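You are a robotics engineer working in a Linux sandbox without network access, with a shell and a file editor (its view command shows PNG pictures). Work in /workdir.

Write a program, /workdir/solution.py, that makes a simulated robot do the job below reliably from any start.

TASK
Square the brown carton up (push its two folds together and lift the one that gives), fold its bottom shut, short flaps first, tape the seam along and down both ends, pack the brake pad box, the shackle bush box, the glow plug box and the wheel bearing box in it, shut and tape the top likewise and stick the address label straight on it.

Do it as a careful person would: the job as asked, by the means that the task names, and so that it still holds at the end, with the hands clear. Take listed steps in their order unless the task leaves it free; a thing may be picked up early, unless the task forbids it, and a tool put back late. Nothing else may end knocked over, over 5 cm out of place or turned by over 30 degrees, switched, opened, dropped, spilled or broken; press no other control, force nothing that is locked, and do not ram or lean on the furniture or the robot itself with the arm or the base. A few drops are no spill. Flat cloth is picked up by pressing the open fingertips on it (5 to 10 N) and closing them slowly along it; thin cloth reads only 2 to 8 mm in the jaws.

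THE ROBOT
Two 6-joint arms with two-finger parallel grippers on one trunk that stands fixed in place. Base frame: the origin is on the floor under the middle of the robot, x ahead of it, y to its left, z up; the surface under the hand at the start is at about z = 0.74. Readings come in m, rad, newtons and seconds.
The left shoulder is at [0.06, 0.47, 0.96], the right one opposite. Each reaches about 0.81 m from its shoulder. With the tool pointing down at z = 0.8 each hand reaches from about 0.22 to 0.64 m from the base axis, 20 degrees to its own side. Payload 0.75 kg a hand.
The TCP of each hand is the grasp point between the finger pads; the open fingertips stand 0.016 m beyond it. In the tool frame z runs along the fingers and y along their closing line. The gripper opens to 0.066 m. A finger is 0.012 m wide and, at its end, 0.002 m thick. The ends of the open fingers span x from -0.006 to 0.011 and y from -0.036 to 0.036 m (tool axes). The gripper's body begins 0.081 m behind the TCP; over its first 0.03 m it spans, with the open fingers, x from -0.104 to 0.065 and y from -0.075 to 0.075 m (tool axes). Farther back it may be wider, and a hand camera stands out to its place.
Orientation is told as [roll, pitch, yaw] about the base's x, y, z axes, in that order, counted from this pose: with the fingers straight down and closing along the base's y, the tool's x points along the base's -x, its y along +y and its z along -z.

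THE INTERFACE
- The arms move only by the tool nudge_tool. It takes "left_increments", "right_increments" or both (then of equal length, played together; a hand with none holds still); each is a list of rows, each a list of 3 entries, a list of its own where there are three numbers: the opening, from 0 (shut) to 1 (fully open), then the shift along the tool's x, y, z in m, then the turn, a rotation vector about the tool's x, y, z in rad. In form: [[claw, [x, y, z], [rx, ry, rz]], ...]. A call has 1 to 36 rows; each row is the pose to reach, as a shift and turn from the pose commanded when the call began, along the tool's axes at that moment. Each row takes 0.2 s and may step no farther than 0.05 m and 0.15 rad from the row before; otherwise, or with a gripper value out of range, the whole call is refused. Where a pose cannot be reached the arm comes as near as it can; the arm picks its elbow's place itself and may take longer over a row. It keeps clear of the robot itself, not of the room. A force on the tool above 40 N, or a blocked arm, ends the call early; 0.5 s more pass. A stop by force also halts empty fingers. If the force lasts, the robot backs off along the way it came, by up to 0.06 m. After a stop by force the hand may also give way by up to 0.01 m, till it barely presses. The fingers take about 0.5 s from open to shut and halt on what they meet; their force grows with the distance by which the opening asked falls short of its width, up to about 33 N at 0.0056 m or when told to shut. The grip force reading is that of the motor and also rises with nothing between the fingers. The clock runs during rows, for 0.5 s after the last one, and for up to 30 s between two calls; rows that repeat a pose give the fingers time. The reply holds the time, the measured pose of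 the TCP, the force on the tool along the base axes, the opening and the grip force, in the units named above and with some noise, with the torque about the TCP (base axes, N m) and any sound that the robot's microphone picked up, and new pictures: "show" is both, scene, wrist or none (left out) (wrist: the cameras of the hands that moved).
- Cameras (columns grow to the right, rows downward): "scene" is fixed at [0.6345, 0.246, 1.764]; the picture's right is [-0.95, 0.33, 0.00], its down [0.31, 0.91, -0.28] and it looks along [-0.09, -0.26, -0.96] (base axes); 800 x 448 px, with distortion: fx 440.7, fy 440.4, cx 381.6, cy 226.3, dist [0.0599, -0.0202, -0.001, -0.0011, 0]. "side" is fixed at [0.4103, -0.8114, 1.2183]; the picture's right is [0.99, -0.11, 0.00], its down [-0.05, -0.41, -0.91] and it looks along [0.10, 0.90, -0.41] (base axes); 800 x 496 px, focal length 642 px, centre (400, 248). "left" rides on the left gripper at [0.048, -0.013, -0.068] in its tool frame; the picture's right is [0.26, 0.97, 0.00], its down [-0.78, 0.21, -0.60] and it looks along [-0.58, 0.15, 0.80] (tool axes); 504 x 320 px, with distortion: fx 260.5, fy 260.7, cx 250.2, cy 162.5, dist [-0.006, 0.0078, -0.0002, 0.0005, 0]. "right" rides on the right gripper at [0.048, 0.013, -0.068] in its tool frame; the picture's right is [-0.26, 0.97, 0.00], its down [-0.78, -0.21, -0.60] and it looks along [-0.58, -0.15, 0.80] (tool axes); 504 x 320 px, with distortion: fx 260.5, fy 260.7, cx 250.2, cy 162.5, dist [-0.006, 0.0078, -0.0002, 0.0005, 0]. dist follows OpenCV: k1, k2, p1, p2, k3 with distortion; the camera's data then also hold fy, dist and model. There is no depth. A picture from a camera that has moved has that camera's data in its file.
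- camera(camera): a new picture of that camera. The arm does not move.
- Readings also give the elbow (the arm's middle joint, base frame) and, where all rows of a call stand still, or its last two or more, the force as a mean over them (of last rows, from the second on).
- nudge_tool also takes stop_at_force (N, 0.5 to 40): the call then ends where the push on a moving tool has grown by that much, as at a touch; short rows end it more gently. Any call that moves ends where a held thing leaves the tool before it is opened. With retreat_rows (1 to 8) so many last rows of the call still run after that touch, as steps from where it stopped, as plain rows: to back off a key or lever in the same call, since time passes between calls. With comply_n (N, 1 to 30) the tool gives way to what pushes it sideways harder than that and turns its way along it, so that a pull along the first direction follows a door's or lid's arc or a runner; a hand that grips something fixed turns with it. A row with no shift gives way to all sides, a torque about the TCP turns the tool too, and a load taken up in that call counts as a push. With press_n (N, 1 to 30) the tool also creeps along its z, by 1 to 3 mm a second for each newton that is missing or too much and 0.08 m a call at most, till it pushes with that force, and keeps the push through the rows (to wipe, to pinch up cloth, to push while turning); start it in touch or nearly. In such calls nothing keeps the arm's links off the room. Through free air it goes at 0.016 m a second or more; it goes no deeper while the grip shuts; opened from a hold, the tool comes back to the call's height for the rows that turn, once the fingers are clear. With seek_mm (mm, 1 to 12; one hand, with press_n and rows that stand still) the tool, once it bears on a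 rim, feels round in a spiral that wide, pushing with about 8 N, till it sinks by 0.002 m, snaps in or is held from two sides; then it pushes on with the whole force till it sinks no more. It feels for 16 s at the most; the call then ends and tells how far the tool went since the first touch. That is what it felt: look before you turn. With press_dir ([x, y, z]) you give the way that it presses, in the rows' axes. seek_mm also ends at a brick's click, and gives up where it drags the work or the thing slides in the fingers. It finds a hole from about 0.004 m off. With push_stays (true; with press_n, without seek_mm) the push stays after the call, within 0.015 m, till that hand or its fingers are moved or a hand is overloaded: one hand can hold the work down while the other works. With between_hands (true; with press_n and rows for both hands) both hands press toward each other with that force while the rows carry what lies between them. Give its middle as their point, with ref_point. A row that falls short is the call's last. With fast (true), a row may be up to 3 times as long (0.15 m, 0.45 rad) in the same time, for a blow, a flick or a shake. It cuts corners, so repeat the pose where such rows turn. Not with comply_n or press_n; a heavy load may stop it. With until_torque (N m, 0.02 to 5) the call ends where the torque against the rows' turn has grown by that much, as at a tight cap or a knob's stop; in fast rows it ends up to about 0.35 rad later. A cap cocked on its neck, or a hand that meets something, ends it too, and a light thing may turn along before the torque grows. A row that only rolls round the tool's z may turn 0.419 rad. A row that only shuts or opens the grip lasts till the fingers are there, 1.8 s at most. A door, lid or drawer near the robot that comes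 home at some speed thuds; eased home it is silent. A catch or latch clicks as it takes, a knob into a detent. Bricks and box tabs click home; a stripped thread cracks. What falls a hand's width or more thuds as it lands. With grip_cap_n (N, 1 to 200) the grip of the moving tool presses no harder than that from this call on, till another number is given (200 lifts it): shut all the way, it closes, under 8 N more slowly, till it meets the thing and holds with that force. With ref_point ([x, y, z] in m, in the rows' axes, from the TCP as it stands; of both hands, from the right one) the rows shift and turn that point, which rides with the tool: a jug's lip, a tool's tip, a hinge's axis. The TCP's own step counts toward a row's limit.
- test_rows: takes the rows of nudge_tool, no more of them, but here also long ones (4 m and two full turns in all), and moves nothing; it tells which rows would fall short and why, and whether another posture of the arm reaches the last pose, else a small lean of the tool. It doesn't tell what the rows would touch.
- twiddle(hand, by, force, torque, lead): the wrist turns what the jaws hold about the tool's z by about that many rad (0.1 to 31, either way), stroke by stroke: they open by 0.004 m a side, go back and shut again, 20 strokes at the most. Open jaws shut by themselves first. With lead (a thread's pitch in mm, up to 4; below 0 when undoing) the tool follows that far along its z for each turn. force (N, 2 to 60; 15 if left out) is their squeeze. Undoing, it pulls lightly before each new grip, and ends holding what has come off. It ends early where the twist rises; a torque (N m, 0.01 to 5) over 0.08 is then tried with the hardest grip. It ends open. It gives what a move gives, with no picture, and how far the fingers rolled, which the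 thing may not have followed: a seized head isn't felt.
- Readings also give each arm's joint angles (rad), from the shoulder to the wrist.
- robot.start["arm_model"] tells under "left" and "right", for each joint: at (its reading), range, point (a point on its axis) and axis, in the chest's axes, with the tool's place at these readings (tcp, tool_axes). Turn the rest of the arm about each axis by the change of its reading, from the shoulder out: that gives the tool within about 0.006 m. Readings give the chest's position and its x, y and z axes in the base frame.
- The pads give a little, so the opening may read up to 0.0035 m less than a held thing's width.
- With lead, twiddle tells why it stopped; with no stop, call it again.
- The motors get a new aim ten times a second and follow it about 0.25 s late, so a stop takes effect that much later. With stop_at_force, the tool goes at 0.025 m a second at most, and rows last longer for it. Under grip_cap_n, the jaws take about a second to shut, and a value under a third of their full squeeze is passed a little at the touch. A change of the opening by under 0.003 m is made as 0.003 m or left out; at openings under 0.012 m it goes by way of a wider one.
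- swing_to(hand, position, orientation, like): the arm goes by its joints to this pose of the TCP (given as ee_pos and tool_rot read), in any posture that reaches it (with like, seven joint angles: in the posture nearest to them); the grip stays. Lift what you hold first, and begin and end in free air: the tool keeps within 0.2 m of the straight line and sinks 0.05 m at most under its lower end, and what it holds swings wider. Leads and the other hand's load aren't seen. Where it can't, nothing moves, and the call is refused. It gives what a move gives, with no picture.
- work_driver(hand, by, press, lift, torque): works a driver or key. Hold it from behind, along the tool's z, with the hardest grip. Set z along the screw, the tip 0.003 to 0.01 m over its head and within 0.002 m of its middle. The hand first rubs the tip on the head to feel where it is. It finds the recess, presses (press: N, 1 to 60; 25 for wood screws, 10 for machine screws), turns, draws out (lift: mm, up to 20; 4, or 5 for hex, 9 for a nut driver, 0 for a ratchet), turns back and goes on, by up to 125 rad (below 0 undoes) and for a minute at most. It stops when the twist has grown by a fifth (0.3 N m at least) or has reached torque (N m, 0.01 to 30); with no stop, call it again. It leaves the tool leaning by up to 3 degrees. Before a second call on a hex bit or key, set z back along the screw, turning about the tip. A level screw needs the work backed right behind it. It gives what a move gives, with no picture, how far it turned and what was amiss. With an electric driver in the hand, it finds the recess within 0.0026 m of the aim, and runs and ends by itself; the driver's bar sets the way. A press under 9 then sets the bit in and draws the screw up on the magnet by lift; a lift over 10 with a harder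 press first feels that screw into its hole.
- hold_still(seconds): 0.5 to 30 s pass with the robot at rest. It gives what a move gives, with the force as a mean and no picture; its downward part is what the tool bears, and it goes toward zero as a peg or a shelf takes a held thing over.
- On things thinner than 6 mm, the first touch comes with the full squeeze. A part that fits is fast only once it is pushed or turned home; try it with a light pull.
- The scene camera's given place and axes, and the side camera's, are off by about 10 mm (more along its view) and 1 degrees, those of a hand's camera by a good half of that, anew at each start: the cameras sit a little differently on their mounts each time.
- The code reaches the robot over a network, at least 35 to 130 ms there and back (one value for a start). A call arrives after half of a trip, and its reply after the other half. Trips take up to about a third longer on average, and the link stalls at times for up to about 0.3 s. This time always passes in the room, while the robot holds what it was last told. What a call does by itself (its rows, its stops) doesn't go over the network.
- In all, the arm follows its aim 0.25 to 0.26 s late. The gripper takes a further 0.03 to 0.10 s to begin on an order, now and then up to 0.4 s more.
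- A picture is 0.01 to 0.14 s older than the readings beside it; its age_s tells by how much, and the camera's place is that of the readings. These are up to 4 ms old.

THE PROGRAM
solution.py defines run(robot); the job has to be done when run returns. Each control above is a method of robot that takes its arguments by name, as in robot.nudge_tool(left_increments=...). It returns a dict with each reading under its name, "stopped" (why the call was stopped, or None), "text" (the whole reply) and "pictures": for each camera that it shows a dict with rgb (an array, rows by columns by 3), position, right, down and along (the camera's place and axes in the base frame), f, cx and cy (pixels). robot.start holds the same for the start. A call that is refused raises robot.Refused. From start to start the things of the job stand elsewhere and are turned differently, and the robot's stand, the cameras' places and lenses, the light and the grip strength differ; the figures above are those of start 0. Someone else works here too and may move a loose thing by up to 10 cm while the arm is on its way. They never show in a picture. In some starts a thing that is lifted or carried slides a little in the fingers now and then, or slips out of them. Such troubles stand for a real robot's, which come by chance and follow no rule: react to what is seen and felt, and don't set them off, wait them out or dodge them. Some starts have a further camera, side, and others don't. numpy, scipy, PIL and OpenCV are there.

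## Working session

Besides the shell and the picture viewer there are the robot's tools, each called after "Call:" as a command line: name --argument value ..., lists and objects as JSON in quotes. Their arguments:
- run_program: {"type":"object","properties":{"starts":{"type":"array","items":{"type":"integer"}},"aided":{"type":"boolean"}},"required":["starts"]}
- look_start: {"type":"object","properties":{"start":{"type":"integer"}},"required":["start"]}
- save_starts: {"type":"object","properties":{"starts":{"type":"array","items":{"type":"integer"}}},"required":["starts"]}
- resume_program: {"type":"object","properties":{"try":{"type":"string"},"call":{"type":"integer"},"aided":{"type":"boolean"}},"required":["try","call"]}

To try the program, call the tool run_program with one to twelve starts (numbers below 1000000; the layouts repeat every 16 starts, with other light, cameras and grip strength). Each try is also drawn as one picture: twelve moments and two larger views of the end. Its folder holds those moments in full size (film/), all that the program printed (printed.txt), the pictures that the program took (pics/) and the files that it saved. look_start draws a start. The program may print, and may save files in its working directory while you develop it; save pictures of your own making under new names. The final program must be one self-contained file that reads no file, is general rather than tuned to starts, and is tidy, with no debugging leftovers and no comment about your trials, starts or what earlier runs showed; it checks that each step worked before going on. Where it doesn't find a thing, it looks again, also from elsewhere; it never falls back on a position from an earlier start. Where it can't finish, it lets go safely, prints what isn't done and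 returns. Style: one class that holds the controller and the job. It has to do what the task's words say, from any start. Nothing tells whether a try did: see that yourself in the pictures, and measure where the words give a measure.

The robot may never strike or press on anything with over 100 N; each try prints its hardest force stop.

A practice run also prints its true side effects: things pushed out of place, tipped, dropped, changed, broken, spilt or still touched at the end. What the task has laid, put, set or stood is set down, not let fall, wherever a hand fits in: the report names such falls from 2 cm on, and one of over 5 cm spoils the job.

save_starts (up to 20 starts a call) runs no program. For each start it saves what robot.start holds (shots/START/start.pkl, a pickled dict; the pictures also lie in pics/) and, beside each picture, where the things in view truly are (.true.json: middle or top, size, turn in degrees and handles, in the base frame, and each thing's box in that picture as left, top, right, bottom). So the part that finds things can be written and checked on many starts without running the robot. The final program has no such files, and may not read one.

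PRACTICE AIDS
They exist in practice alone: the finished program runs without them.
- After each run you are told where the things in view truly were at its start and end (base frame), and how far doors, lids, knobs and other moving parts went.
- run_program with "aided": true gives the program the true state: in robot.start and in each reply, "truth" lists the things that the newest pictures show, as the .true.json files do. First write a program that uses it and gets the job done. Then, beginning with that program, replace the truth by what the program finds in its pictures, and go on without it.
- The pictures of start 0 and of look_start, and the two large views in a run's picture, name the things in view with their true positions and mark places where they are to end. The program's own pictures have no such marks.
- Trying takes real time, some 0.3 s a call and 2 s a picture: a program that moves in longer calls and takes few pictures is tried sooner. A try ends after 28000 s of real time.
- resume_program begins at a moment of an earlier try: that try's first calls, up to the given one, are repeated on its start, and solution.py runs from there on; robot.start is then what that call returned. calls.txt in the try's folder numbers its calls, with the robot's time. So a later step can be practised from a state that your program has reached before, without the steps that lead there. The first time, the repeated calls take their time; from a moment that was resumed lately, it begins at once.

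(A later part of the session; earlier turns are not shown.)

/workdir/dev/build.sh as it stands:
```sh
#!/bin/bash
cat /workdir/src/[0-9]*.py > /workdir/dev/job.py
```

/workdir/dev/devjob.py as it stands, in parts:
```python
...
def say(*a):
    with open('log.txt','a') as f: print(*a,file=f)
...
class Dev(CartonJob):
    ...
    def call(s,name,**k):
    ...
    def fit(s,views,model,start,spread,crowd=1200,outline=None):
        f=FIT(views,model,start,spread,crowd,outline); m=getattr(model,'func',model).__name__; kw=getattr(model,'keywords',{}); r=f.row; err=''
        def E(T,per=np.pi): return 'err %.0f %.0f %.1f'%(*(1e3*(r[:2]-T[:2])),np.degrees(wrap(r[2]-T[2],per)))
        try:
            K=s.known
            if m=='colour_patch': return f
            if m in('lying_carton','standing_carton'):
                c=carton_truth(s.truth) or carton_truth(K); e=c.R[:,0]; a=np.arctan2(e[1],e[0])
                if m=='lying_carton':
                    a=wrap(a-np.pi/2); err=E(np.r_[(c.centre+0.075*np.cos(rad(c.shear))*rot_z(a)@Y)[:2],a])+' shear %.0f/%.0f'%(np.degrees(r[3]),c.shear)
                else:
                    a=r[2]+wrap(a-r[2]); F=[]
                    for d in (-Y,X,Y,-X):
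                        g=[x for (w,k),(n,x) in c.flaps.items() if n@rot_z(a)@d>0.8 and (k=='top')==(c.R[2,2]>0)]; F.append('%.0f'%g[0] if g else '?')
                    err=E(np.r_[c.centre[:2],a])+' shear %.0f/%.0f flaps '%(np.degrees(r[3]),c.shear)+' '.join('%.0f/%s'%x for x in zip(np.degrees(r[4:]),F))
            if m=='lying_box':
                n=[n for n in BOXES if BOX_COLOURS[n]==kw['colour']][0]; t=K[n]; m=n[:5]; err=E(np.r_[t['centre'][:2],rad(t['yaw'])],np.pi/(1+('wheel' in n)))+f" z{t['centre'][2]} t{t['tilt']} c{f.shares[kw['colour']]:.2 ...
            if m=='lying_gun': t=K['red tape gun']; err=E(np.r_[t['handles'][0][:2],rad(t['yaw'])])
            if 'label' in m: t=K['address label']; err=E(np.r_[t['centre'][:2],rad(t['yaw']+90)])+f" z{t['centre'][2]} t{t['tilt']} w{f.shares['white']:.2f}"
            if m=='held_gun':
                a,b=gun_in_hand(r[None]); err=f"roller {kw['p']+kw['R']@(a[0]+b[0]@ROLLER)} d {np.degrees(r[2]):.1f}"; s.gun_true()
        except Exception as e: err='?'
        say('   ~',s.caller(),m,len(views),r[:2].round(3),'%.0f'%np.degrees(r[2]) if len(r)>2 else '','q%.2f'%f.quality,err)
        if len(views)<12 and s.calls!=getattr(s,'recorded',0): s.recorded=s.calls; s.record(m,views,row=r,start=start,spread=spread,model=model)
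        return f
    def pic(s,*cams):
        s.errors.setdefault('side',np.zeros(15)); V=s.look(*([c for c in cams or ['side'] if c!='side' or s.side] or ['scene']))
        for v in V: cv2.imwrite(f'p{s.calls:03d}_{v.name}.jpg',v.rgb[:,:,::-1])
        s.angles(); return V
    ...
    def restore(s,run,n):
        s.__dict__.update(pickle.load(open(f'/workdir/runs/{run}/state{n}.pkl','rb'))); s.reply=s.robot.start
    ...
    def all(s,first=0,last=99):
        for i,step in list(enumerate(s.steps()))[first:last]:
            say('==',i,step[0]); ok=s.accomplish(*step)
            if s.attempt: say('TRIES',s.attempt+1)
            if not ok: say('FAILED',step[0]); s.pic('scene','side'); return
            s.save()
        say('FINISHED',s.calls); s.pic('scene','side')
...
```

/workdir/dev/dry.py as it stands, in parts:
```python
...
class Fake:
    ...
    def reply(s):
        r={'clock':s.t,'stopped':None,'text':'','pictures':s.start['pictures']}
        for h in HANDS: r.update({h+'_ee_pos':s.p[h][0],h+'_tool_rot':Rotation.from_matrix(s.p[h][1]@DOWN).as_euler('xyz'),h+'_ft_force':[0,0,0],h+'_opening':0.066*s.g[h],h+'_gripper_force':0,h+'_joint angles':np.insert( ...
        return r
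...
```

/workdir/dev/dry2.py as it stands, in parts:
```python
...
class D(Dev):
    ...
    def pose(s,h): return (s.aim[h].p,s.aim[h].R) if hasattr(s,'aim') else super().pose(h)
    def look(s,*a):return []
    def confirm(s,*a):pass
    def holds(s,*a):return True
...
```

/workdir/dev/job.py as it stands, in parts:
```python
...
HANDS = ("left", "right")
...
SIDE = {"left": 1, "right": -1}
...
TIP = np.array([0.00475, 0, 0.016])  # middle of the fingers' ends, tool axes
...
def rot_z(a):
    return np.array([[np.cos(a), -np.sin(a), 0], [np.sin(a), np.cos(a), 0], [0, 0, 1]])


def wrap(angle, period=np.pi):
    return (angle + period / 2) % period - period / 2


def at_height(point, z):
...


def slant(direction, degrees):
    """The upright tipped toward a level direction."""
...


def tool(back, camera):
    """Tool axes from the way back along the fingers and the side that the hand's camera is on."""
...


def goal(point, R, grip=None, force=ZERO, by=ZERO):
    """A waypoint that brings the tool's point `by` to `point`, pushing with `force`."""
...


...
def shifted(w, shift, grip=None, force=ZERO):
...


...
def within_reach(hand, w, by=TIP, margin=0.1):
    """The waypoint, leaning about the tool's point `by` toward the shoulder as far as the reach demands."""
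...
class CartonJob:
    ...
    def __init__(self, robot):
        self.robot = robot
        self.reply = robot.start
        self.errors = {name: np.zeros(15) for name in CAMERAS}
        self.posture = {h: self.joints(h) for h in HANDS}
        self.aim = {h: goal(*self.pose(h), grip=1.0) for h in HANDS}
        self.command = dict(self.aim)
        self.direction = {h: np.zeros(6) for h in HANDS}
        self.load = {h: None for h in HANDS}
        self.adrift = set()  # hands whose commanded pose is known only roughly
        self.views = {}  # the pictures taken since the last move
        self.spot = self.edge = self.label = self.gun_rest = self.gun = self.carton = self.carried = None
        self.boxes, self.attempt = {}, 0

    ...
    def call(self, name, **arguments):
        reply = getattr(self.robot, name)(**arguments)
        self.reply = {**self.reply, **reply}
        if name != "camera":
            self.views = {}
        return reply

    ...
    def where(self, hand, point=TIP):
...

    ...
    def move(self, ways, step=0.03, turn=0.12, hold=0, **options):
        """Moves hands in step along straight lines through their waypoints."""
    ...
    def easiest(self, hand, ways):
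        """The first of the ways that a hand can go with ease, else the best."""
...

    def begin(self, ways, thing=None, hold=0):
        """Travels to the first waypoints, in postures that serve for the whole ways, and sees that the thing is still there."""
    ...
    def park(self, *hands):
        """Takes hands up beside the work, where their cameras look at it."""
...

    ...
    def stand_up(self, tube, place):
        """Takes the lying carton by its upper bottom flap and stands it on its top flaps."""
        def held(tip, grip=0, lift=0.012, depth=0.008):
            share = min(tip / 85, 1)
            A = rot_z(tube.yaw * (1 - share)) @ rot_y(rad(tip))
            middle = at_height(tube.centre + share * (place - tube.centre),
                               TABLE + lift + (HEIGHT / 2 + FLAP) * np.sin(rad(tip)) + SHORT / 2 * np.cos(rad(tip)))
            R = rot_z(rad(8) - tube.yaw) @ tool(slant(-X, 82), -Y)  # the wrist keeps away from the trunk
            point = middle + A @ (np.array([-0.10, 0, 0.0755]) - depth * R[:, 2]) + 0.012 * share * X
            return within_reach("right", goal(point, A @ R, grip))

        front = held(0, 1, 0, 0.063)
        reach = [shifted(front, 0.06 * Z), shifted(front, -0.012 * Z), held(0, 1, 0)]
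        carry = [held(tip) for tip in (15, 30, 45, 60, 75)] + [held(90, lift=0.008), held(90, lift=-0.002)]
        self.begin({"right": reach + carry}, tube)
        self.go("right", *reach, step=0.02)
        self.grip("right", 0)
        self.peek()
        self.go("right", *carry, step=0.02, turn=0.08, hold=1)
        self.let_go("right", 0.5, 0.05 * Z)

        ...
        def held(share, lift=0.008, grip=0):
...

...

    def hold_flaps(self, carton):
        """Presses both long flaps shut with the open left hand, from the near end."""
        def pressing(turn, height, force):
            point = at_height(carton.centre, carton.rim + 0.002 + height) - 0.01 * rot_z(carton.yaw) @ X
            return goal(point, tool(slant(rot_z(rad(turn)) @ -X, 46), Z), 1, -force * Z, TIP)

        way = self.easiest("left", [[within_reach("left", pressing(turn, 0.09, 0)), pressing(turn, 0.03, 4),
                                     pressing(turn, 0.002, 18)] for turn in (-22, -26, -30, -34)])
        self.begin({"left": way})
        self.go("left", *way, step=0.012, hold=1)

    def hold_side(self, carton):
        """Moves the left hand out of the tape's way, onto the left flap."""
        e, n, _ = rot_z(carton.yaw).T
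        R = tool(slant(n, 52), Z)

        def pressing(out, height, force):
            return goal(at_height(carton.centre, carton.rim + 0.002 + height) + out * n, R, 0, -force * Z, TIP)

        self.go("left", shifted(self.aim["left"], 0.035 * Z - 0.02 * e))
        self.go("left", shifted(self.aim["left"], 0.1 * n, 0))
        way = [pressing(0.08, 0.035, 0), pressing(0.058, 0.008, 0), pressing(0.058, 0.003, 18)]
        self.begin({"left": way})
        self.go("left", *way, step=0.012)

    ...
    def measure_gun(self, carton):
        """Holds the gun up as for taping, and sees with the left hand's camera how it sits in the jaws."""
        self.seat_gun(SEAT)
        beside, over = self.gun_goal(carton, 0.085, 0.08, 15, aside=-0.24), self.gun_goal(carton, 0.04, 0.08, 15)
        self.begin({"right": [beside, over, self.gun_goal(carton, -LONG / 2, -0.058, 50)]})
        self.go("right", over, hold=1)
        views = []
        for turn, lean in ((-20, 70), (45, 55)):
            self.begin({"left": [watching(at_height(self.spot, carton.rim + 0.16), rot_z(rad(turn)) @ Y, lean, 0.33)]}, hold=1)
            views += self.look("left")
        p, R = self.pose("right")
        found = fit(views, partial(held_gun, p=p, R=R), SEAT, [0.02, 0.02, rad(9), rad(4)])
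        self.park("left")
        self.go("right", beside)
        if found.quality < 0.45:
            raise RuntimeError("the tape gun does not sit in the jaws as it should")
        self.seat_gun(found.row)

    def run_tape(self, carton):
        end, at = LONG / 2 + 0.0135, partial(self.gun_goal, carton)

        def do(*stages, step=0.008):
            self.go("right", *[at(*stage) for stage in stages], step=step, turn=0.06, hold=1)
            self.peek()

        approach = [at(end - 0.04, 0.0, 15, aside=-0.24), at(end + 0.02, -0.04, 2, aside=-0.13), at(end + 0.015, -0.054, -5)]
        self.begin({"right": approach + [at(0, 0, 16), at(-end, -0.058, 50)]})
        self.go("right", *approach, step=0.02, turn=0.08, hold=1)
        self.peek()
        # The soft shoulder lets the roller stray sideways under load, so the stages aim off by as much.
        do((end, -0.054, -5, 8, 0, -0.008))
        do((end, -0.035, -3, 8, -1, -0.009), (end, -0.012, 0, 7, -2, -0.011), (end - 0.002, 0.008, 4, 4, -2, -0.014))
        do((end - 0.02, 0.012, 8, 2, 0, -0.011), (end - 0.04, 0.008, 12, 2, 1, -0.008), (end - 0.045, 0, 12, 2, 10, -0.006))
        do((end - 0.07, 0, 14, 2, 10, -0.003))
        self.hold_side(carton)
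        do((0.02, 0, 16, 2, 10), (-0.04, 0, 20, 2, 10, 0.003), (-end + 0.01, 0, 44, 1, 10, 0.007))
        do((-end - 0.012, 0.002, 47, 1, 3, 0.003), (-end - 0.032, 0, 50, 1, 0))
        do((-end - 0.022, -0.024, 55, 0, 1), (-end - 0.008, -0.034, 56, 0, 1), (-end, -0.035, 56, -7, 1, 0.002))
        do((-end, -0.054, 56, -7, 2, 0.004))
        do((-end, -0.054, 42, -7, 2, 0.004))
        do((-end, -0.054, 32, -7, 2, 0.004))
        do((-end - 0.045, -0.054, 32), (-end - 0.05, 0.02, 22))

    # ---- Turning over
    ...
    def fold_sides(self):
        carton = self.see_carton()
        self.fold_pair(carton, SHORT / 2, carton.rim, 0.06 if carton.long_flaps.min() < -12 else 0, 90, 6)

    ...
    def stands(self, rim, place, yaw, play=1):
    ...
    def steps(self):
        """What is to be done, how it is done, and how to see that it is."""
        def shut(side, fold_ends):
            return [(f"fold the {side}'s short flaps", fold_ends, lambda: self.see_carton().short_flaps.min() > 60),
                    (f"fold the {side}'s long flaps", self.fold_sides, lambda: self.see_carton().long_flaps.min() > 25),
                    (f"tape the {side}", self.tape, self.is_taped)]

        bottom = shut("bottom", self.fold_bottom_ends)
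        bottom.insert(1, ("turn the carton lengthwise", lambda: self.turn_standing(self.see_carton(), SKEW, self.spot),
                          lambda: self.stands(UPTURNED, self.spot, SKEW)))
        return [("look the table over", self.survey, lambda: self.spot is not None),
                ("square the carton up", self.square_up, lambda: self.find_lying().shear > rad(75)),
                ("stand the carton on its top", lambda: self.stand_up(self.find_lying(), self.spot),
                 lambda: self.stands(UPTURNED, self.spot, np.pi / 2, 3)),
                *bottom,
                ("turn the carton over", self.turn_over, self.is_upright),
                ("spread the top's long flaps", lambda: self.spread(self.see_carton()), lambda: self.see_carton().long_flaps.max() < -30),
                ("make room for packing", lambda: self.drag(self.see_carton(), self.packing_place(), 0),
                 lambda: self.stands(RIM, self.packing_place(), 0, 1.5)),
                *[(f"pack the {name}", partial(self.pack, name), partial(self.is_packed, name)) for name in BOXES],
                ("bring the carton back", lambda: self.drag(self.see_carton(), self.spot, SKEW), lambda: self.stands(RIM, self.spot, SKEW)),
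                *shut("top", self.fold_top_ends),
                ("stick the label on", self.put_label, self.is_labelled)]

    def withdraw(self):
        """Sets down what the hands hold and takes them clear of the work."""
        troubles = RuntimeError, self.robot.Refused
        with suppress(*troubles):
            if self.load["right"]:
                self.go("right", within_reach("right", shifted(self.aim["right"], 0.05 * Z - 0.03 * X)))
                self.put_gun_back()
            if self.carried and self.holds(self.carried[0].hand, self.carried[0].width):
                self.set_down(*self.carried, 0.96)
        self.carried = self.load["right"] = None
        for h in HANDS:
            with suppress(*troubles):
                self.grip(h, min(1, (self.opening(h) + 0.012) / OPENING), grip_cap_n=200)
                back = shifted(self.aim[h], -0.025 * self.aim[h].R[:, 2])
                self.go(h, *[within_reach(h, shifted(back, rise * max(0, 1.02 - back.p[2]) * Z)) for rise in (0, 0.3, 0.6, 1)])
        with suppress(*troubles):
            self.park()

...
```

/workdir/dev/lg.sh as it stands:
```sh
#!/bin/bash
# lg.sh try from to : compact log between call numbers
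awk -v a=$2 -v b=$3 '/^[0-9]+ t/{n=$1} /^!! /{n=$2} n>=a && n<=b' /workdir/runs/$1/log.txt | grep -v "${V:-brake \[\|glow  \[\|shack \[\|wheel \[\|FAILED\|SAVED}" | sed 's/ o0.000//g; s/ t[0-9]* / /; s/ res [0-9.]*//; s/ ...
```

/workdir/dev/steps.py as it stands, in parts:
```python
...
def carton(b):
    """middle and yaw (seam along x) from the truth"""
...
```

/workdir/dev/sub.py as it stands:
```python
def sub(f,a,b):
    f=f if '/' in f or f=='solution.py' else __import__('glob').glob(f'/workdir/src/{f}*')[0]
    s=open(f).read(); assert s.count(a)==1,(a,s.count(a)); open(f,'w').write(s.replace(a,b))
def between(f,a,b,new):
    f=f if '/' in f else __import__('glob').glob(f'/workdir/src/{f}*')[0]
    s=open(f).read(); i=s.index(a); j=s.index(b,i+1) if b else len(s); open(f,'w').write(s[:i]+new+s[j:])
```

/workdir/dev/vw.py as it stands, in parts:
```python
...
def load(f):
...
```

```bash
cd /workdir; F='s/ t[0-9]* / /; s/\([^0-9]\)0\./\1./g; s/standing_carton//; s/ o\.0[0-9][0-9]//g'; W=135 bash dev/lg.sh 127_start85 471 484 | grep -v "put_gun" | head -12; for t in 88 91 83 89; do echo "#### $t"; awk '/^== 16/{p=1} /^== 18/{p=0} p' runs/127_start$t/log.txt | grep "find_carton\|hold_flaps\|~tape\|roller" | grep -v held_gun | sed "$F" | cut -c1-125 | head -12;  awk '/^== 17/{p=1} p' runs/127_start$t/log.txt | grep run_tape | head -12 | sed 's/.*\] e\[/[/; s/ F\[[^]]*\]//; s/ o0.0[0-9]*//; s/heard: //' | tr '\n' ' '; echo; done
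```

```text
471 run_tape r:[.111,-.041,1.015] e[-2,0,0] F[3,-5,-4] o.022
472 run_tape r:[.136,-.048,.963] e[6,-2,-2] F[-7,8,-5] o.022
473 run_tape r:[.136,-.047,.945] e[6,-3,-1] F[-6,2,1] o.022
474 run_tape r:[.174,-.059,.974] e[7,-3,-4] F[-5,7,-5] o.022
475 run_tape r:[.2,-.07,.994] e[4,-2,-1] F[-7,3,-4] o.022
476 run_tape r:[.181,-.066,1.078] e[0,0,-2] F[-1,2,-7] o.022
483 tape l:[.411,-.037,.914] e[0,0,-3] F[8,-7,-2]
484 park l:[.376,.137,1.125] e[0,1,1] F[2,-2,-1] o.066 r:[.375,-.411,1.126] e[0,0,0] F[0,0,-3] o.066
 ~ find_carton standing_carton 3 [ .421 -.118] -28 q.34 err -80 102 -59.9 shear 84/87 flaps 31/36 -8/88 1/48 17/89
 ~ find_carton standing_carton 3 [ .503 -.184] -48 q.49 err 3 36 -80.6 shear 82/87 flaps -4/36 38/88 95/48 -7/89
#### 88
   ~ find_carton  3 [ .393 -.139] -17 q.88 err 1 0 -.3 shear 93/88 flaps -54/-53 91/90 -54/-53 85/88
   ~ find_carton  3 [ .41  -.131] -18 q.79 err 1 1 -.0 shear 93/88 flaps 36/34 93/90 39/40 86/88
   ~ find_carton  3 [ .41  -.131] -18 q.79 err 2 1 .3 shear 92/88 flaps 33/34 86/90 38/40 87/88
     roller [ .443 -.144  .945] along 37 left -1 up 89 lean 15 d 49.9 gx.y .010 hp [-.017  .001 -.033]
445 hold_flaps l:[.387,-.123,.944] e[0,0,-1] F[-4,11,-2]
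446 hold_flaps l:[.395,-.115,.857] e[7,8,1] F[-4,8,26]
   ~ find_carton  3 [ .393 -.143] -16 q.77 err -0 1 -.2 shear 92/88 flaps 88/87 84/90 90/88 84/90
   ~tape [.2, .3, .3, .3, .4, .4, .3, .3, -.0, -.0, -.0] views [.5, .2, -.1, .6, .2, -.0]
   ~ find_carton  3 [ .394 -.144] -16 q.76 err 1 1 -.4 shear 92/88 flaps 87/87 83/90 88/88 86/90
     roller [ .429 -.156  .944] along 37 left -1 up 88 lean 15 d 49.9 gx.y .015 hp [-.017 -.    -.032]
509 hold_flaps l:[.371,-.136,.944] e[0,0,-1] F[-4,11,0]
510 hold_flaps l:[.369,-.135,.859] e[-2,1,2] F[-3,6,24]
[-1,0,0] [-1,0,0] [-6,8,-1] rip [-8,12,2] rip [-2,0,8] [-1,0,7] [-1,-1,-5] [-2,0,0] [-4,1,-1] [-4,-1,-1] [-4,1,-5] snap [-6,2,-4] 
#### 91
   ~ find_carton  3 [ .391 -.157] -16 q.90 err 0 2 .4 shear 92/87 flaps -53/-54 82/84 -55/-54 84/87
   ~ find_carton  3 [ .408 -.148] -18 q.81 err 0 3 -.6 shear 92/89 flaps 33/34 86/87 39/39 86/87
   ~ find_carton  3 [ .408 -.149] -17 q.82 err 0 2 .6 shear 90/89 flaps 33/34 89/87 40/39 88/87
     roller [ .444 -.166  .939] along 40 left -3 up 82 lean 15 d 50.1 gx.y .010 hp [-.011 -.001 -.03 ]
405 hold_flaps l:[.385,-.14,.943] e[0,0,-1] F[-5,12,0]
406 hold_flaps l:[.393,-.132,.859] e[9,8,2] F[-3,8,27]
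   ~ find_carton  3 [ .393 -.162] -18 q.77 err -1 2 -.1 shear 91/89 flaps 86/87 84/90 87/88 83/90
   ~tape [.5, .5, .6, .6, .6, .6, .6, .6, .0, -.0, -.0] views [.6, .2, .4, .6, .3, .5]
   ~ find_carton  3 [ .392 -.162] -18 q.79 err -1 2 .0 shear 91/89 flaps 85/87 84/90 88/88 82/90
     roller [ .429 -.173  .937] along 37 left 3 up 81 lean 14 d 50.9 gx.y .016 hp [-.01  -.001 -.029]
469 hold_flaps l:[.37,-.153,.944] e[0,-1,-1] F[-4,12,0]
470 hold_flaps l:[.368,-.155,.861] e[-1,-3,4] F[2,-4,23]
[0,1,1] [0,1,0] [-6,9,-3] rip [-6,10,0] rip [-1,0,9] [-2,1,8] [-2,0,-7] [-2,1,0] [1,0,-2] rip [0,0,-2] rip [0,-1,-5] snap, rip, snap [-2,0,-5] 
#### 83
   ~ find_carton  3 [ .396 -.137] -15 q.89 err -3 -1 -.2 shear 88/92 flaps -54/-52 86/90 -52/-53 90/89
   ~ find_carton  3 [ .41  -.132] -16 q.76 err -2 -2 .4 shear 87/92 flaps 35/34 86/90 39/40 85/89
   ~ find_carton  3 [ .409 -.133] -16 q.77 err -3 -2 .8 shear 87/92 flaps 36/34 86/90 39/40 85/89
     roller [ .448 -.14   .941] along 38 left 1 up 85 lean 15 d 50.6 gx.y .010 hp [-.015 -.003 -.029]
444 hold_flaps l:[.385,-.125,.943] e[-1,-1,-2] F[-4,10,0]
445 hold_flaps l:[.384,-.126,.856] e[-2,-2,0] F[2,-5,22]
   ~ find_carton  3 [ .41  -.132] -16 q.71 err -2 -1 .8 shear 88/92 flaps 76/90 88/90 -9/90 84/90
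   ~tape [.7, .7, .7, .7, .7, .7, .7, .7, .7, .5, .5] views [.8, .6, .8, .8, .3, .7]
   ~tape [nan, nan] views [nan, nan, nan, nan, nan, nan]
   ~tape [.5, .7] views [nan, nan, .6, nan, nan, .6]
[0,0,1] [-2,1,0] [-5,6,-3] rip [-10,13,-1] rip [-4,3,0] rip [-3,1,0] rip [-2,-1,-6] [-2,1,0] [0,0,1] rip [2,-1,-1] rip [5,-2,-2] snap [4,-1,-1] 
#### 89
   ~ find_carton  3 [ .391 -.141] -15 q.85 err 1 -2 .8 shear 90/90 flaps -53/-52 85/88 -54/-53 87/88
   ~ find_carton  3 [ .405 -.136] -16 q.82 err 1 -3 .5 shear 90/90 flaps 34/34 89/88 39/39 89/88
   ~ find_carton  3 [ .405 -.136] -16 q.82 err 1 -2 .5 shear 90/90 flaps 33/34 89/88 41/39 89/88
     roller [ .44  -.141  .942] along 37 left 3 up 85 lean 14 d 51.0 gx.y .017 hp [-.017  .001 -.029]
430 hold_flaps l:[.381,-.129,.943] e[-1,-1,-2] F[-4,10,-1]
431 hold_flaps l:[.38,-.129,.855] e[-2,-2,-2] F[2,-6,22]
   ~ find_carton  3 [ .406 -.135] -16 q.74 err 2 -2 .7 shear 90/90 flaps 76/90 89/90 -9/90 90/90
   ~tape [.7, .7, .7, .7, .7, .7, .7, .5, .5, .4, .5] views [.8, .6, .7, .8, .3, .6]
   ~tape [nan, nan] views [nan, nan, nan, nan, nan, nan]
   ~tape [.7, .7] views [nan, nan, .5, .5, nan, .9]
[1,-1,2] [-2,1,-1] [-5,7,-3] rip [-9,12,-1] rip [-3,1,-1] rip [-2,0,-1] rip [-7,-1,-14] [-2,1,0] [0,0,-1] rip [1,-1,-1] rip [4,-1,-1] snap [4,-1,-2] 
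```

```bash
cd /workdir; grep "SAVED\|^==" runs/127_start90/log.txt | tr '\n' ' ' | sed 's/ == /\n/g' | tail -4; cat > solution.py <<'E'
import sys; sys.path.insert(0,'/workdir/dev')
from devjob import *
class T(Dev):
    def fold_pair(self, carton, half, height, spread, end, push):
        axes = rot_z(wrap(carton.yaw, np.pi / 2))
        def both(angle, gap=0.0, force=push, radius=0.055):
            poses = []
            for h in HANDS:
                out = SIDE[h] * axes[:, 1]
                R, normal = tool(slant(out, 47), -out), slant(out, 90 - angle)
                point = at_height(carton.centre, height) + half * out + radius * slant(-out, angle)
                poses.append(goal(point + normal * (0.002 + gap + TIP[0] * abs(normal @ R[:, 0])), R, 0, -force * normal, TIP))
            return poses
        before = [both(0, spread + 0.04, 0, 0.11), both(0, spread + 0.02, 0, 0.055 - spread / 3)]
        fold = [both(angle, 0, push * angle / end) for angle in np.linspace(0, end, 6)]
        self.begin(dict(zip(HANDS, zip(*before, *fold))))
        self.pic()
        for st in (before,fold[:1],fold[1:3],fold[3:]):
            self.move(dict(zip(HANDS, zip(*st))), step=0.012, hold=1); self.pic()
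        self.call('hold_still',seconds=15)
        self.move(dict(zip(HANDS, zip(both(75, 0, 2), both(55, 0, 1), both(45, 0.04, 0)))), step=0.02); self.pic()
        self.park(); self.pic()
        self.call('hold_still',seconds=30); self.pic()
def run(robot):
    j=T(robot); j.restore('127_start90',392); j.side=True
    try: j.fold_sides()
    except Exception as e: say('CRASHED',traceback.format_exc())
E
ls runs/127_start90/state3*; python3 - <<'E'
import pickle,sys; sys.path.insert(0,'dev')
import glob
print([ (d[-2:],len(glob.glob(d+'/p*side.jpg'))) for d in sorted(glob.glob('runs/127*'))])
E
```

```text
14 bring the carton back SAVED 367
15 fold the top's short flaps SAVED 391
16 fold the top's long flaps SAVED 404
17 tape the top runs/127_start90/state327.pkl
runs/127_start90/state355.pkl
runs/127_start90/state367.pkl
runs/127_start90/state391.pkl
[('83', 1), ('84', 1), ('85', 1), ('87', 1), ('88', 1), ('89', 1), ('90', 1), ('91', 1)]
```

```bash
cd /workdir; sed -i 's/,392)/,391)/' solution.py
```

```text
(no output)
```

Call:
resume_program --try "127_start90" --call 391 --aided true

```text
start 90: the program ran to its end; ended at 854 s after 22 calls; force stops 0; side effects: none; picture: runs/128_start90/film.png
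truly, at the start (base frame, m): brown carton middle [0.44, -0.091, 0.742], turned -68.0 degrees; brake pad box middle [0.333, 0.115, 0.759], turned 71.0 degrees; brown carton inside top [0.398, -0.107, 0.818], turned -68.0 degrees; shackle bush box middle [0.611, 0.13, 0.76], turned -37.0 degrees; glow plug box middle [0.433, 0.106, 0.752], turned -90.0 degrees; wheel bearing box middle [0.635, 0.244, 0.751], turned 97.0 degrees; address label middle [0.404, 0.259, 0.815], turned -97.0 degrees; brown carton front bottom flap middle [0.357, -0.124, 0.742], turned to 0.0 degrees (shut 90.0, open 0.0); brown carton left bottom flap middle [0.348, -0.09, 0.748], turned to 0.0 degrees (shut 90.0, open 0.0); brown carton left wall middle [0.427, -0.058, 0.748], turned to 2.0 degrees (shut 90.0, open 0.0); brown carton back bottom flap middle [0.413, -0.263, 0.751], turned to 0.0 degrees (shut 90.0, open 0.0); brown carton back wall middle [0.496, -0.23, 0.751], turned to 178.0 degrees (shut 90.0, open 0.0); brown carton right bottom flap middle [0.43, -0.294, 0.744], turned to -0.0 degrees (shut 90.0, open 0.0); label feeder middle [0.43, 0.256, 0.777], turned -97.0 degrees; brown carton left top flap middle [0.505, -0.026, 0.748], turned to 0.0 degrees (shut 90.0, open 0.0); brown carton front top flap middle [0.522, -0.057, 0.742], turned to 0.0 degrees (shut 90.0, open 0.0)
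truly, at the end (base frame, m): brown carton middle [0.383, -0.193, 0.792], turned 168.0 degrees; brake pad box middle [0.376, -0.114, 0.765], turned 76.0 degrees; shackle bush box middle [0.431, -0.127, 0.766], turned -104.0 degrees; glow plug box middle [0.399, -0.123, 0.796], turned 76.0 degrees; wheel bearing box middle [0.396, -0.126, 0.819], turned 75.0 degrees; address label middle [0.404, 0.259, 0.815], turned -97.0 degrees; brown carton back top flap middle [0.416, -0.067, 0.873], turned to 38.5 degrees (shut 90.0, open 0.0); brown carton front top flap middle [0.388, -0.172, 0.875], turned to 34.1 degrees (shut 90.0, open 0.0); label feeder middle [0.43, 0.256, 0.777], turned -97.0 degrees; red tape gun middle [0.457, -0.425, 0.769], turned 9.0 degrees; brown carton right top flap middle [0.33, -0.105, 0.84], turned to 88.2 degrees (shut 90.0, open 0.0); brown carton back wall middle [0.421, -0.044, 0.792], turned to 87.8 degrees (shut 90.0, open 0.0); seventeen millimetre socket middle [0.317, -0.529, 0.76], turned -90.0 degrees; brown carton left top flap middle [0.475, -0.133, 0.84], turned to 88.3 degrees (shut 90.0, open 0.0); brown carton right wall middle [0.293, -0.095, 0.792], turned to 92.2 degrees (shut 90.0, open 0.0); fifteen millimetre socket middle [0.317, -0.585, 0.76], turned -90.0 degrees
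truly, parts that move: brown carton front bottom flap turns from 90 (shut) to 0 (open) degrees: 0 at the start, 0 to 90.3 on the way, 90 at the end; brown carton left bottom flap turns from 90 (shut) to 0 (open) degrees: 0 at the start, 0 to 164 on the way, 89.7 at the end; brown carton left wall turns from 90 (shut) to 0 (open) degrees: 2 at the start, 2 to 135 on the way, 92.2 at the end; brown carton back bottom flap turns from 90 (shut) to 0 (open) degrees: 0 at the start, -1.8 to 90.3 on the way, 90 at the end; brown carton back wall turns from 90 (shut) to 0 (open) degrees: 178 at the start, 45 to 178 on the way, 87.8 at the end; brown carton right bottom flap turns from 90 (shut) to 0 (open) degrees: -0 at the start, -0 to 164.3 on the way, 89.7 at the end; brown carton left top flap turns from 90 (shut) to 0 (open) degrees: 0 at the start, -1.3 to 163.9 on the way, 88.3 at the end; brown carton front top flap turns from 90 (shut) to 0 (open) degrees: 0 at the start, -103.6 to 76.4 on the way, 34.1 at the end
```

```bash
cd /workdir; cat runs/128_start90/log.txt | sed 's/ t[0-9]* / /; s/\([^0-9]\)0\./\1./g; s/ o\.0[0-9][0-9]//g; s/ up \[[^]]*\]//; s/[bflr]b=[0-9-]* //g' | cut -c1-140; python3 - <<'E'
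import cv2,glob,numpy as np
P=sorted(glob.glob('runs/128_start90/p*side.jpg'))[:6]
I=[cv2.resize(cv2.imread(f)[60:420,220:620],(500,450)) for f in P]
cv2.imwrite('v/m.png',np.vstack([np.hstack(I[:3]),np.hstack(I[3:])]))
E
```

```text
   ~ find_carton standing_carton 3 [ .39  -.144] -15 q.87 err -2 -1 -.2 shear 88/92 flaps -53/-53 84/87 -54/-53 85/88
396 fold_pair l:[.441,.045,.96] e[0,-1,-2] F[0,-1,1] r:[.337,-.333,.962] e[-1,0,0] F[4,0,0]
     carton [ .392 -.142  .792] long [-.97  .26 -.  ] shear 92.2 bt=-53 ft=-53 lt=87 rt=88 res .001
398 fold_pair l:[.436,.027,.885] e[0,1,-2] F[1,0,4] r:[.342,-.315,.885] e[-2,-1,-2] F[2,0,1]
     carton [ .392 -.142  .792] long [-.97  .26 -.  ] shear 92.2 bt=-53 ft=-53 lt=87 rt=88 res .001
400 fold_pair l:[.424,-.044,.906] e[9,7,-1] F[-6,9,0] r:[.373,-.241,.916] e[9,-4,9] F[-6,-8,12]
     carton [ .402 -.119  .792] long [-.98  .21  .  ] shear 92.2 bt=17 ft=-24 lt=87 rt=88 res .001
402 fold_pair l:[.414,-.079,.895] e[8,6,-3] F[-6,12,2] r:[.376,-.203,.899] e[3,0,0] F[-2,-4,3]
     carton [ .402 -.119  .792] long [-.98  .21  .  ] shear 92.2 bt=50 ft=9 lt=89 rt=88 res .001
404 fold_pair l:[.398,-.109,.855] e[-1,-1,-3] F[-6,9,8] r:[.382,-.175,.863] e[2,4,6] F[-4,-4,12]
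     carton [ .402 -.119  .792] long [-.98  .21 -.  ] shear 92.2 bt=90 ft=76 lt=90 rt=90 res .001
407 fold_pair l:[.412,-.064,.921] e[1,0,-1] F[8,-9,-2] r:[.367,-.223,.919] e[-1,0,-3] F[4,2,-3]
     carton [ .402 -.119  .792] long [-.98  .21  .  ] shear 92.2 bt=38 ft=34 lt=88 rt=88 res .001
410 park l:[.375,.137,1.122] e[0,0,-2] F[6,-6,4] r:[.375,-.406,1.124] e[0,0,0] F[0,0,-2]
     carton [ .402 -.119  .792] long [-.98  .21 -.  ] shear 92.2 bt=38 ft=34 lt=88 rt=88 res .001
     carton [ .402 -.119  .792] long [-.98  .21 -.  ] shear 92.2 bt=38 ft=34 lt=88 rt=88 res .001
```

View /workdir/v/m.png

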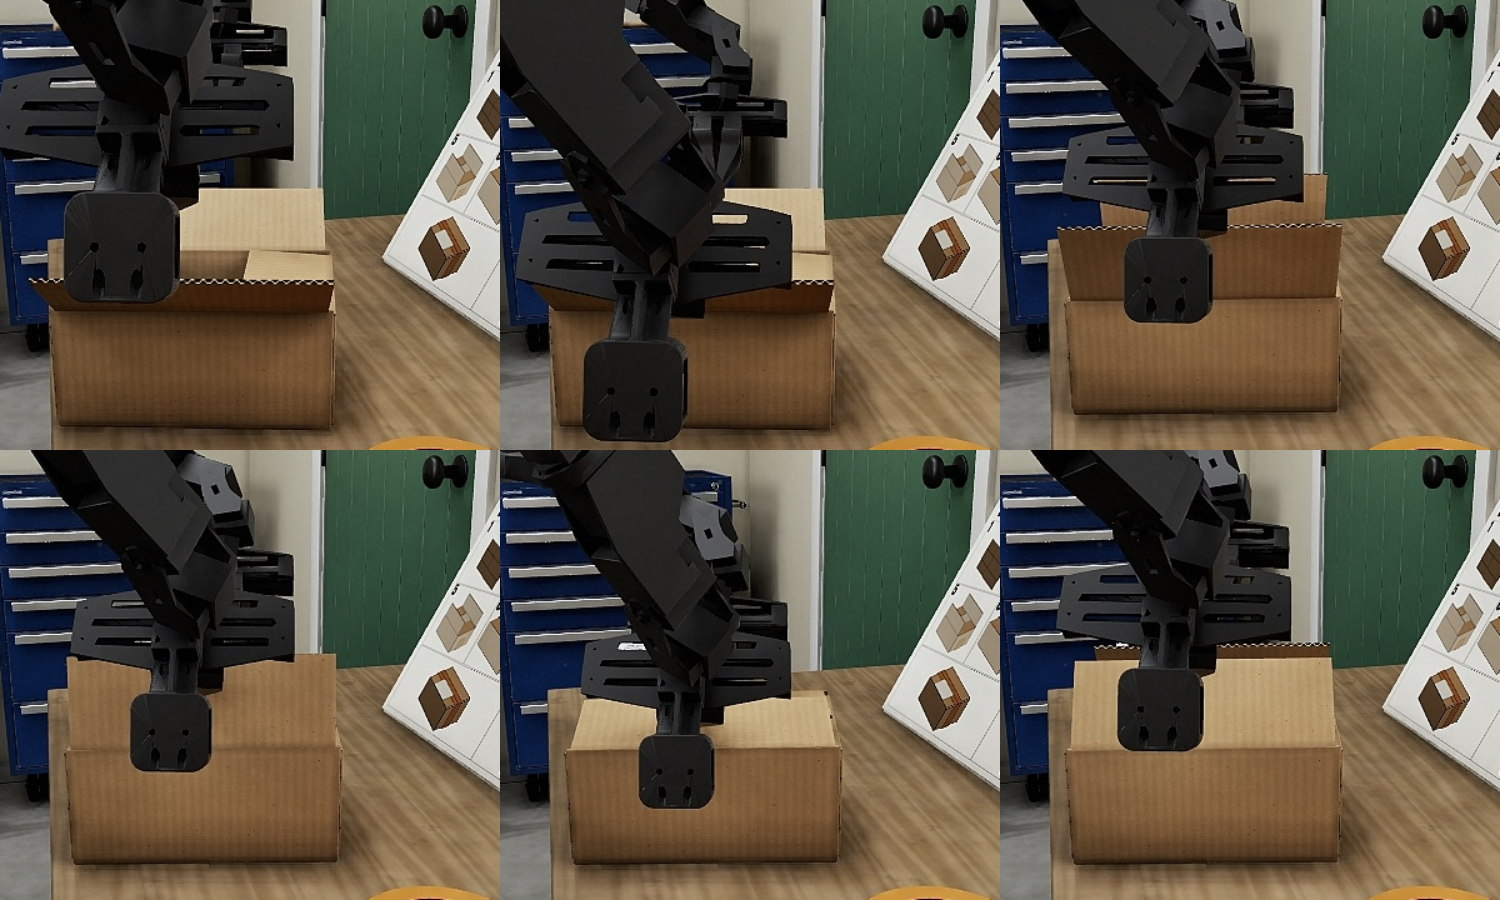

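```bash
cd /workdir; F='s/ t[0-9]* / /; s/\([^0-9]\)0\./\1./g; s/standing_carton//'; for x in "83 12 13" "85 10 11" "88 13 14"; do set -- $x; echo "### $1"; awk -v a="== $2" -v b="== $3" 'index($0,a)==1{p=1} index($0,b)==1{p=0} p' runs/127_start$1/log.txt | grep -v "withdraw\|park\|find_carton\|SAVED\|carton \[" | sed "$F" | cut -c1-115 | head -15; done
```

```text
### 83
== 12 pack the glow plug box
311 pick l:[.414,.213,.899] e[0,1,-1] F[1,-1,2] o.058
312 pick l:[.414,.214,.862] e[0,2,-2] F[0,-1,3] o.058
   ~ pick glow  1 [.419 .182] -79 q.84 err -3 -2 -1.8 z.752 c.60
314 pick l:[.42,.179,.759] e[0,1,-1] F[1,-1,2] o.058
315 pick l:[.419,.179,.758] e[-1,1,-2] F[-1,2,5] o.035
316 pick l:[.42,.178,.898] e[0,0,-2] F[0,0,-4] o.035
318 set_down l:[.35,.036,.899] e[0,1,-1] F[-5,8,-2] o.035
!! 319 set_down stopped in row 6 (left hand): the held thing left the tool; the commanded pose is now the measured 
PRINT pack the glow plug box: a move ended early: stopped in row 6 (left hand): the held thing left the tool; the c
WITHDRAW 319
   ~ is_packed glow  3 [ .364 -.194] 88 q.63 err 10 -227 -1.6 z.752 c.00
   ~ find_box glow  3 [.349 .032] 91 q.92 err -5 -1 .9 z.752 c.56
332 pick r:[.348,.004,.958] e[-2,2,-2] F[-7,-11,-3] o.058
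333 pick r:[.348,.002,.866] e[-2,0,-2] F[1,2,3] o.058
### 85
== 10 pack the brake pad box
254 pick l:[.363,.152,.9] e[1,-1,0] F[1,0,2] o.066
255 pick l:[.362,.152,.888] e[1,-1,0] F[1,0,3] o.066
   ~ pick brake 1 [.367 .122] -81 q.87 err 2 -2 .1 z.759 c.51
257 pick l:[.367,.117,.769] e[-1,0,-1] F[2,-1,2] o.066
258 pick l:[.367,.118,.769] e[0,0,-1] F[2,-1,5] o.052
259 pick l:[.366,.119,.892] e[-2,1,-8] F[0,0,-8] o.052
261 set_down l:[.35,.017,.894] e[0,3,-6] F[-5,11,-5] o.052
262 set_down l:[.348,.016,.782] e[-2,1,-8] F[1,-1,-2] o.052
263 set_down l:[.349,.015,.77] e[-1,0,1] F[0,2,10] o.052
264 set_down l:[.348,.015,.77] e[-2,0,1] F[-2,2,0] o.061
265 set_down l:[.35,.016,.899] e[0,1,-1] F[0,0,-4] o.061
268 pick r:[.349,-.019,.96] e[-1,1,0] F[-5,-9,-2] o.066
269 pick r:[.349,-.022,.895] e[-1,-2,-1] F[0,1,2] o.066
   ~ pick brake 1 [.348 .011] 90 q.86 err 2 -0 -.4 z.759 c.44
### 88
== 13 pack the wheel bearing box
330 pick l:[.505,.057,.898] e[1,2,-2] F[-10,9,-1] o.066
331 pick l:[.505,.057,.858] e[1,2,-4] F[-9,10,0] o.066
   ~ pick wheel 1 [.503 .085] 3 q.76 err 2 1 -.6 z.751 c.42
333 pick l:[.502,.09,.758] e[0,1,-2] F[0,-1,2] o.066
334 pick l:[.501,.092,.756] e[-1,2,-4] F[-8,7,3] o.000
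PRINT pack the wheel bearing box: the wheel bearing box is not in the jaws
WITHDRAW 334
   ~ is_packed wheel 3 [ .394 -.232] 92 q.77 err -66 -384 -8.0 z.751 c.00
   ~ find_box wheel 3 [.464 .15 ] -81 q.85 err 4 -2 -.8 z.751 c.40
345 pick l:[.434,.145,.898] e[0,0,-2] F[0,-1,2] o.066
346 pick l:[.434,.146,.86] e[0,1,-2] F[0,-2,2] o.066
   ~ pick wheel 1 [.462 .153] -81 q.71 err 2 1 -1.1 z.751 c.50
348 pick l:[.466,.154,.758] e[-1,1,-2] F[1,-1,2] o.066
349 pick l:[.466,.155,.758] e[-1,1,-2] F[0,0,5] o.056
```

```bash
cd /workdir; python3 - <<'E'
import sys; sys.path.insert(0,'dev')
from sub import *
sub('60','R = rot_z(rad(8) - tube.yaw) @ tool(slant(-X, 82), -Y)  # the wrist keeps away from the trunk','R = rot_z(-tube.yaw) @ tool(slant(-X, 82), -Y)')
sub('60','reach = [shifted(front, 0.06 * Z), shifted(front, -0.012 * Z), held(0, 1, 0)]','reach = [shifted(front, 0.06 * Z), shifted(front, 0.008 * Z), held(0, 1, 0)]')
sub('62','def fold_pair(self, carton, half, height, spread, end, push):','def fold_pair(self, carton, half, height, start, end, push):')
sub('62','def both(angle, gap=0.0, force=push, radius=0.055):','def both(angle, gap, force, radius=0.055):')
sub('62','''        before = [both(0, spread + 0.04, 0, 0.11), both(0, spread + 0.02, 0, 0.055 - spread / 3)]
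        fold = [both(angle, 0, push * angle / end) for angle in np.linspace(0, end, 6)]
''','''        before = [both(0, 0.04 - 0.1 * np.sin(rad(start)), 0, 0.11), both(start, 0.02, 0)]
        fold = [both(angle, 0, push * max(angle, 0) / end) for angle in np.linspace(start, end, 8)]
''')
sub('90','self.fold_pair(carton, SHORT / 2, carton.rim, 0.06 if carton.long_flaps.min() < -12 else 0, 90, 6)','self.fold_pair(carton, SHORT / 2, carton.rim, min(carton.long_flaps.min(), 0), 90, 6)')
sub('90','lambda: self.stands(UPTURNED, self.spot, np.pi / 2, 3)),','lambda: self.stands(UPTURNED, self.spot, np.pi / 2, 3) and np.abs(self.carton.row[4:]).max() < rad(30)),')
between('64','    def hold_flaps','    def hold_side','''    def hold_flaps(self, carton):
        """Presses both long flaps shut with the open left hand, from the near end."""
        def pressing(turn, height, force):
            point = at_height(carton.centre, carton.rim + 0.002 + height) - 0.01 * e + aside * n
            return goal(point, tool(slant(rot_z(rad(turn)) @ -X, 46), Z), 1, -force * Z, TIP)

        (e, n, _), aside = rot_z(carton.yaw).T, 0
        for _ in range(3):
            way = self.easiest("left", [[within_reach("left", pressing(turn, 0.09, 0)), pressing(turn, 0.03, 4),
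                                         pressing(turn, 0.002, 18)] for turn in (-22, -26, -30, -34)])
            self.begin({"left": way})
            self.go("left", *way, step=0.012, hold=1)
            astray = (self.pose("left")[0] - way[-1].p) @ n
            if abs(astray) < 0.006:
                return
            self.go("left", *way[1::-1], step=0.02)  # a finger has missed its flap, whose edge pushes the hand away
            aside -= 0.005 * np.sign(astray)
        raise RuntimeError("the long flaps do not go down together")

''')
sub('64','[0.02, 0.02, rad(9), rad(4)])','[0.025, 0.025, rad(20), rad(4)], 3000)')
sub('64','''        do((end, -0.054, -5, 8, 0, -0.008))
''','''        self.heard = ""
        do((end, -0.054, -5, 8, 0, -0.008))
''')
sub('64','''        do((end - 0.02, 0.012, 8, 2, 0, -0.011), (end - 0.04''','''        if "rip" not in self.heard:
            raise RuntimeError("the tape has not caught on the far end")
        do((end - 0.02, 0.012, 8, 2, 0, -0.011), (end - 0.04''')
sub('64','''        self.hold_side(carton)
''','''        if "snap" in self.heard:
            raise RuntimeError("the tape has parted")
        self.hold_side(carton)
''')
sub('64','do((-end - 0.045, -0.054, 32), (-end - 0.05, 0.02, 22))','''do((-end - 0.045, -0.054, 32), (-end - 0.05, 0.02, 22))
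        self.go("right", at(-end - 0.04, 0.075, 15, aside=-0.03), at(-0.06, 0.08, 15, aside=-0.22))''')
sub('40','''        if name != "camera":
''','''        self.heard += reply["text"].partition("heard:")[2].partition("\\n")[0]
        if name != "camera":
''')
sub('40','''        self.views = {}  # the pictures taken since the last move
''','''        self.views = {}  # the pictures taken since the last move
        self.heard = ""
''')
sub('90','''                self.go("right", within_reach("right", shifted(self.aim["right"], 0.05 * Z - 0.03 * X)))
''','''                rise = max(self.carton.rim + 0.09 - self.where("right", self.load["right"].point)[2], 0) * Z
                self.go("right", *[within_reach("right", shifted(self.aim["right"], shift)) for shift in (rise, rise - 0.05 * Y)])
''')
E
grep -h "hold_flaps l" runs/12[67]*/log.txt | awk 'NR%2==0' | sed 's/.*\] e/e/; s/ o0.*//' | tr '\n' ' '; grep -h "heard" runs/127*/log.txt | grep -v run_tape | sed 's/^[0-9]* t[0-9]* \([a-z_]*\) .*heard/\1/' | sort | uniq -c
```

```text
e[-1,-3,3] F[3,-8,24] e[-2,-3,3] F[2,-8,23] e[-3,-1,1] F[-1,3,21] e[1,-1,2] F[2,-3,23] e[-3,-2,2] F[2,-5,24] e[-1,-1,2] F[2,-5,24] e[1,-1,0] F[3,-10,24] e[-2,0,-2] F[3,-7,21] e[-1,-2,2] F[0,0,24] e[-2,-2,0] F[2,-5,22] e[0,-3,3] F[3,-9,24] e[-3,-3,1] F[3,-10,23] e[1,-1,2] F[4,-9,24] e[7,8,1] F[-4,8,26] e[-2,1,2] F[-3,6,24] e[-1,-3,0] F[1,-6,24] e[-2,-2,-2] F[2,-6,22] e[2,-2,3] F[2,-10,25] e[7,8,3] F[-5,10,28] e[0,0,-1] F[0,-1,2] e[-1,0,-2] F[-2,8,0] e[0,0,-1] F[-5,12,0] e[0,-1,-1] F[-4,12,0]       2 hold_side: rip
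      2 hold_side: snap, rip
```

```bash
cd /workdir; python3 - <<'E'
import sys; sys.path.insert(0,'dev')
from sub import *
sub('64','''        if "snap" in self.heard:
            raise RuntimeError("the tape has parted")
        self.hold_side(carton)
''','''        self.hold_side(carton)
        if "snap" in self.heard:
            raise RuntimeError("the tape has parted")
''')
E
bash dev/build.sh; sed -i 's/    def confirm(s,\*a):pass/    def confirm(s,*a):pass\n    heard=property(lambda s:"rip",lambda s,v:None)/' dev/dry2.py; (python3 dev/dry2.py 0 2 4 11 | cut -c1-260) ; cat > solution.py <<'E'
import sys; sys.path.insert(0,'/workdir/dev')
from devjob import *
def run(robot):
    j=Dev(robot); j.restore('127_start90',391); j.peeking=('fold_pair',)
    try: j.all(16,19)
    except Exception as e: say('CRASHED',traceback.format_exc())
E
```

```text
0 spot [ 0.395 -0.129] t870 [[-0.02  0.  ] yaw -3>0 22N] {'open_flat:l feeder': 5}
2 spot [ 0.385 -0.135] t910 [[-0.011  0.   ] yaw 15>4 22N] {'open_flat:r gun': 2, 'open_flat.seat:r gun': -3}
4 spot [ 0.385 -0.155] t887 [[-0.013  0.   ] yaw 8>4 22N] {'flip:l feeder': 5, 'run_tape.hold_side:l feeder': 6}
11 spot [ 0.385 -0.155] t836 [[-0.017  0.   ] yaw -31>-4 22N] {'move_box.set_down:r glow p': 6}
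```

Call:
resume_program --try "127_start90" --call 391 --aided true

```text
start 90: the program ran to its end; ended at 1041 s after 110 calls; force stops 0; side effects: none; picture: runs/129_start90/film.png
truly, at the start (base frame, m): brown carton middle [0.44, -0.091, 0.742], turned -68.0 degrees; brake pad box middle [0.333, 0.115, 0.759], turned 71.0 degrees; brown carton inside top [0.398, -0.107, 0.818], turned -68.0 degrees; shackle bush box middle [0.611, 0.13, 0.76], turned -37.0 degrees; glow plug box middle [0.433, 0.106, 0.752], turned -90.0 degrees; wheel bearing box middle [0.635, 0.244, 0.751], turned 97.0 degrees; address label middle [0.404, 0.259, 0.815], turned -97.0 degrees; brown carton front bottom flap middle [0.357, -0.124, 0.742], turned to 0.0 degrees (shut 90.0, open 0.0); brown carton left bottom flap middle [0.348, -0.09, 0.748], turned to 0.0 degrees (shut 90.0, open 0.0); brown carton left wall middle [0.427, -0.058, 0.748], turned to 2.0 degrees (shut 90.0, open 0.0); brown carton back bottom flap middle [0.413, -0.263, 0.751], turned to 0.0 degrees (shut 90.0, open 0.0); brown carton back wall middle [0.496, -0.23, 0.751], turned to 178.0 degrees (shut 90.0, open 0.0); brown carton right bottom flap middle [0.43, -0.294, 0.744], turned to -0.0 degrees (shut 90.0, open 0.0); label feeder middle [0.43, 0.256, 0.777], turned -97.0 degrees; brown carton left top flap middle [0.505, -0.026, 0.748], turned to 0.0 degrees (shut 90.0, open 0.0); brown carton front top flap middle [0.522, -0.057, 0.742], turned to 0.0 degrees (shut 90.0, open 0.0)
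truly, at the end (base frame, m): brown carton middle [0.369, -0.216, 0.792], turned 165.0 degrees; address label middle [0.401, -0.108, 0.845], turned -106.0 degrees; brown carton front top flap middle [0.379, -0.179, 0.843], turned to 90.2 degrees (shut 90.0, open 0.0); label feeder middle [0.43, 0.256, 0.777], turned -97.0 degrees; brown carton back top flap middle [0.404, -0.106, 0.843], turned to 90.3 degrees (shut 90.0, open 0.0); red tape gun middle [0.455, -0.426, 0.769], turned 10.0 degrees; brown carton left top flap middle [0.463, -0.16, 0.839], turned to 90.0 degrees (shut 90.0, open 0.0); brown carton right top flap middle [0.32, -0.124, 0.839], turned to 90.0 degrees (shut 90.0, open 0.0); brown carton back wall middle [0.414, -0.069, 0.792], turned to 88.0 degrees (shut 90.0, open 0.0); seventeen millimetre socket middle [0.317, -0.529, 0.76], turned -90.0 degrees; fifteen millimetre socket middle [0.317, -0.585, 0.76], turned -90.0 degrees; brown carton right wall middle [0.283, -0.113, 0.792], turned to 92.0 degrees (shut 90.0, open 0.0); brown carton left wall middle [0.499, -0.171, 0.792], turned to 92.0 degrees (shut 90.0, open 0.0); nineteen millimetre socket middle [0.317, -0.641, 0.761], turned -90.0 degrees; brown carton front bottom flap middle [0.379, -0.179, 0.742], turned to 90.0 degrees (shut 90.0, open 0.0)
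truly, parts that move: brown carton front bottom flap turns from 90 (shut) to 0 (open) degrees: 0 at the start, 0 to 90 on the way, 90 at the end; brown carton left bottom flap turns from 90 (shut) to 0 (open) degrees: 0 at the start, 0 to 89.7 on the way, 89.7 at the end; brown carton left wall turns from 90 (shut) to 0 (open) degrees: 2 at the start, 2 to 92.2 on the way, 92 at the end; brown carton back bottom flap turns from 90 (shut) to 0 (open) degrees: 0 at the start, 0 to 90 on the way, 90 at the end; brown carton back wall turns from 90 (shut) to 0 (open) degrees: 178 at the start, 87.8 to 178 on the way, 88 at the end; brown carton right bottom flap turns from 90 (shut) to 0 (open) degrees: -0 at the start, -0 to -0 on the way, -0 at the end; brown carton left top flap turns from 90 (shut) to 0 (open) degrees: 0 at the start, 0 to 90.2 on the way, 90 at the end; brown carton front top flap turns from 90 (shut) to 0 (open) degrees: 0 at the start, -53 to 90.3 on the way, 90.2 at the end
```

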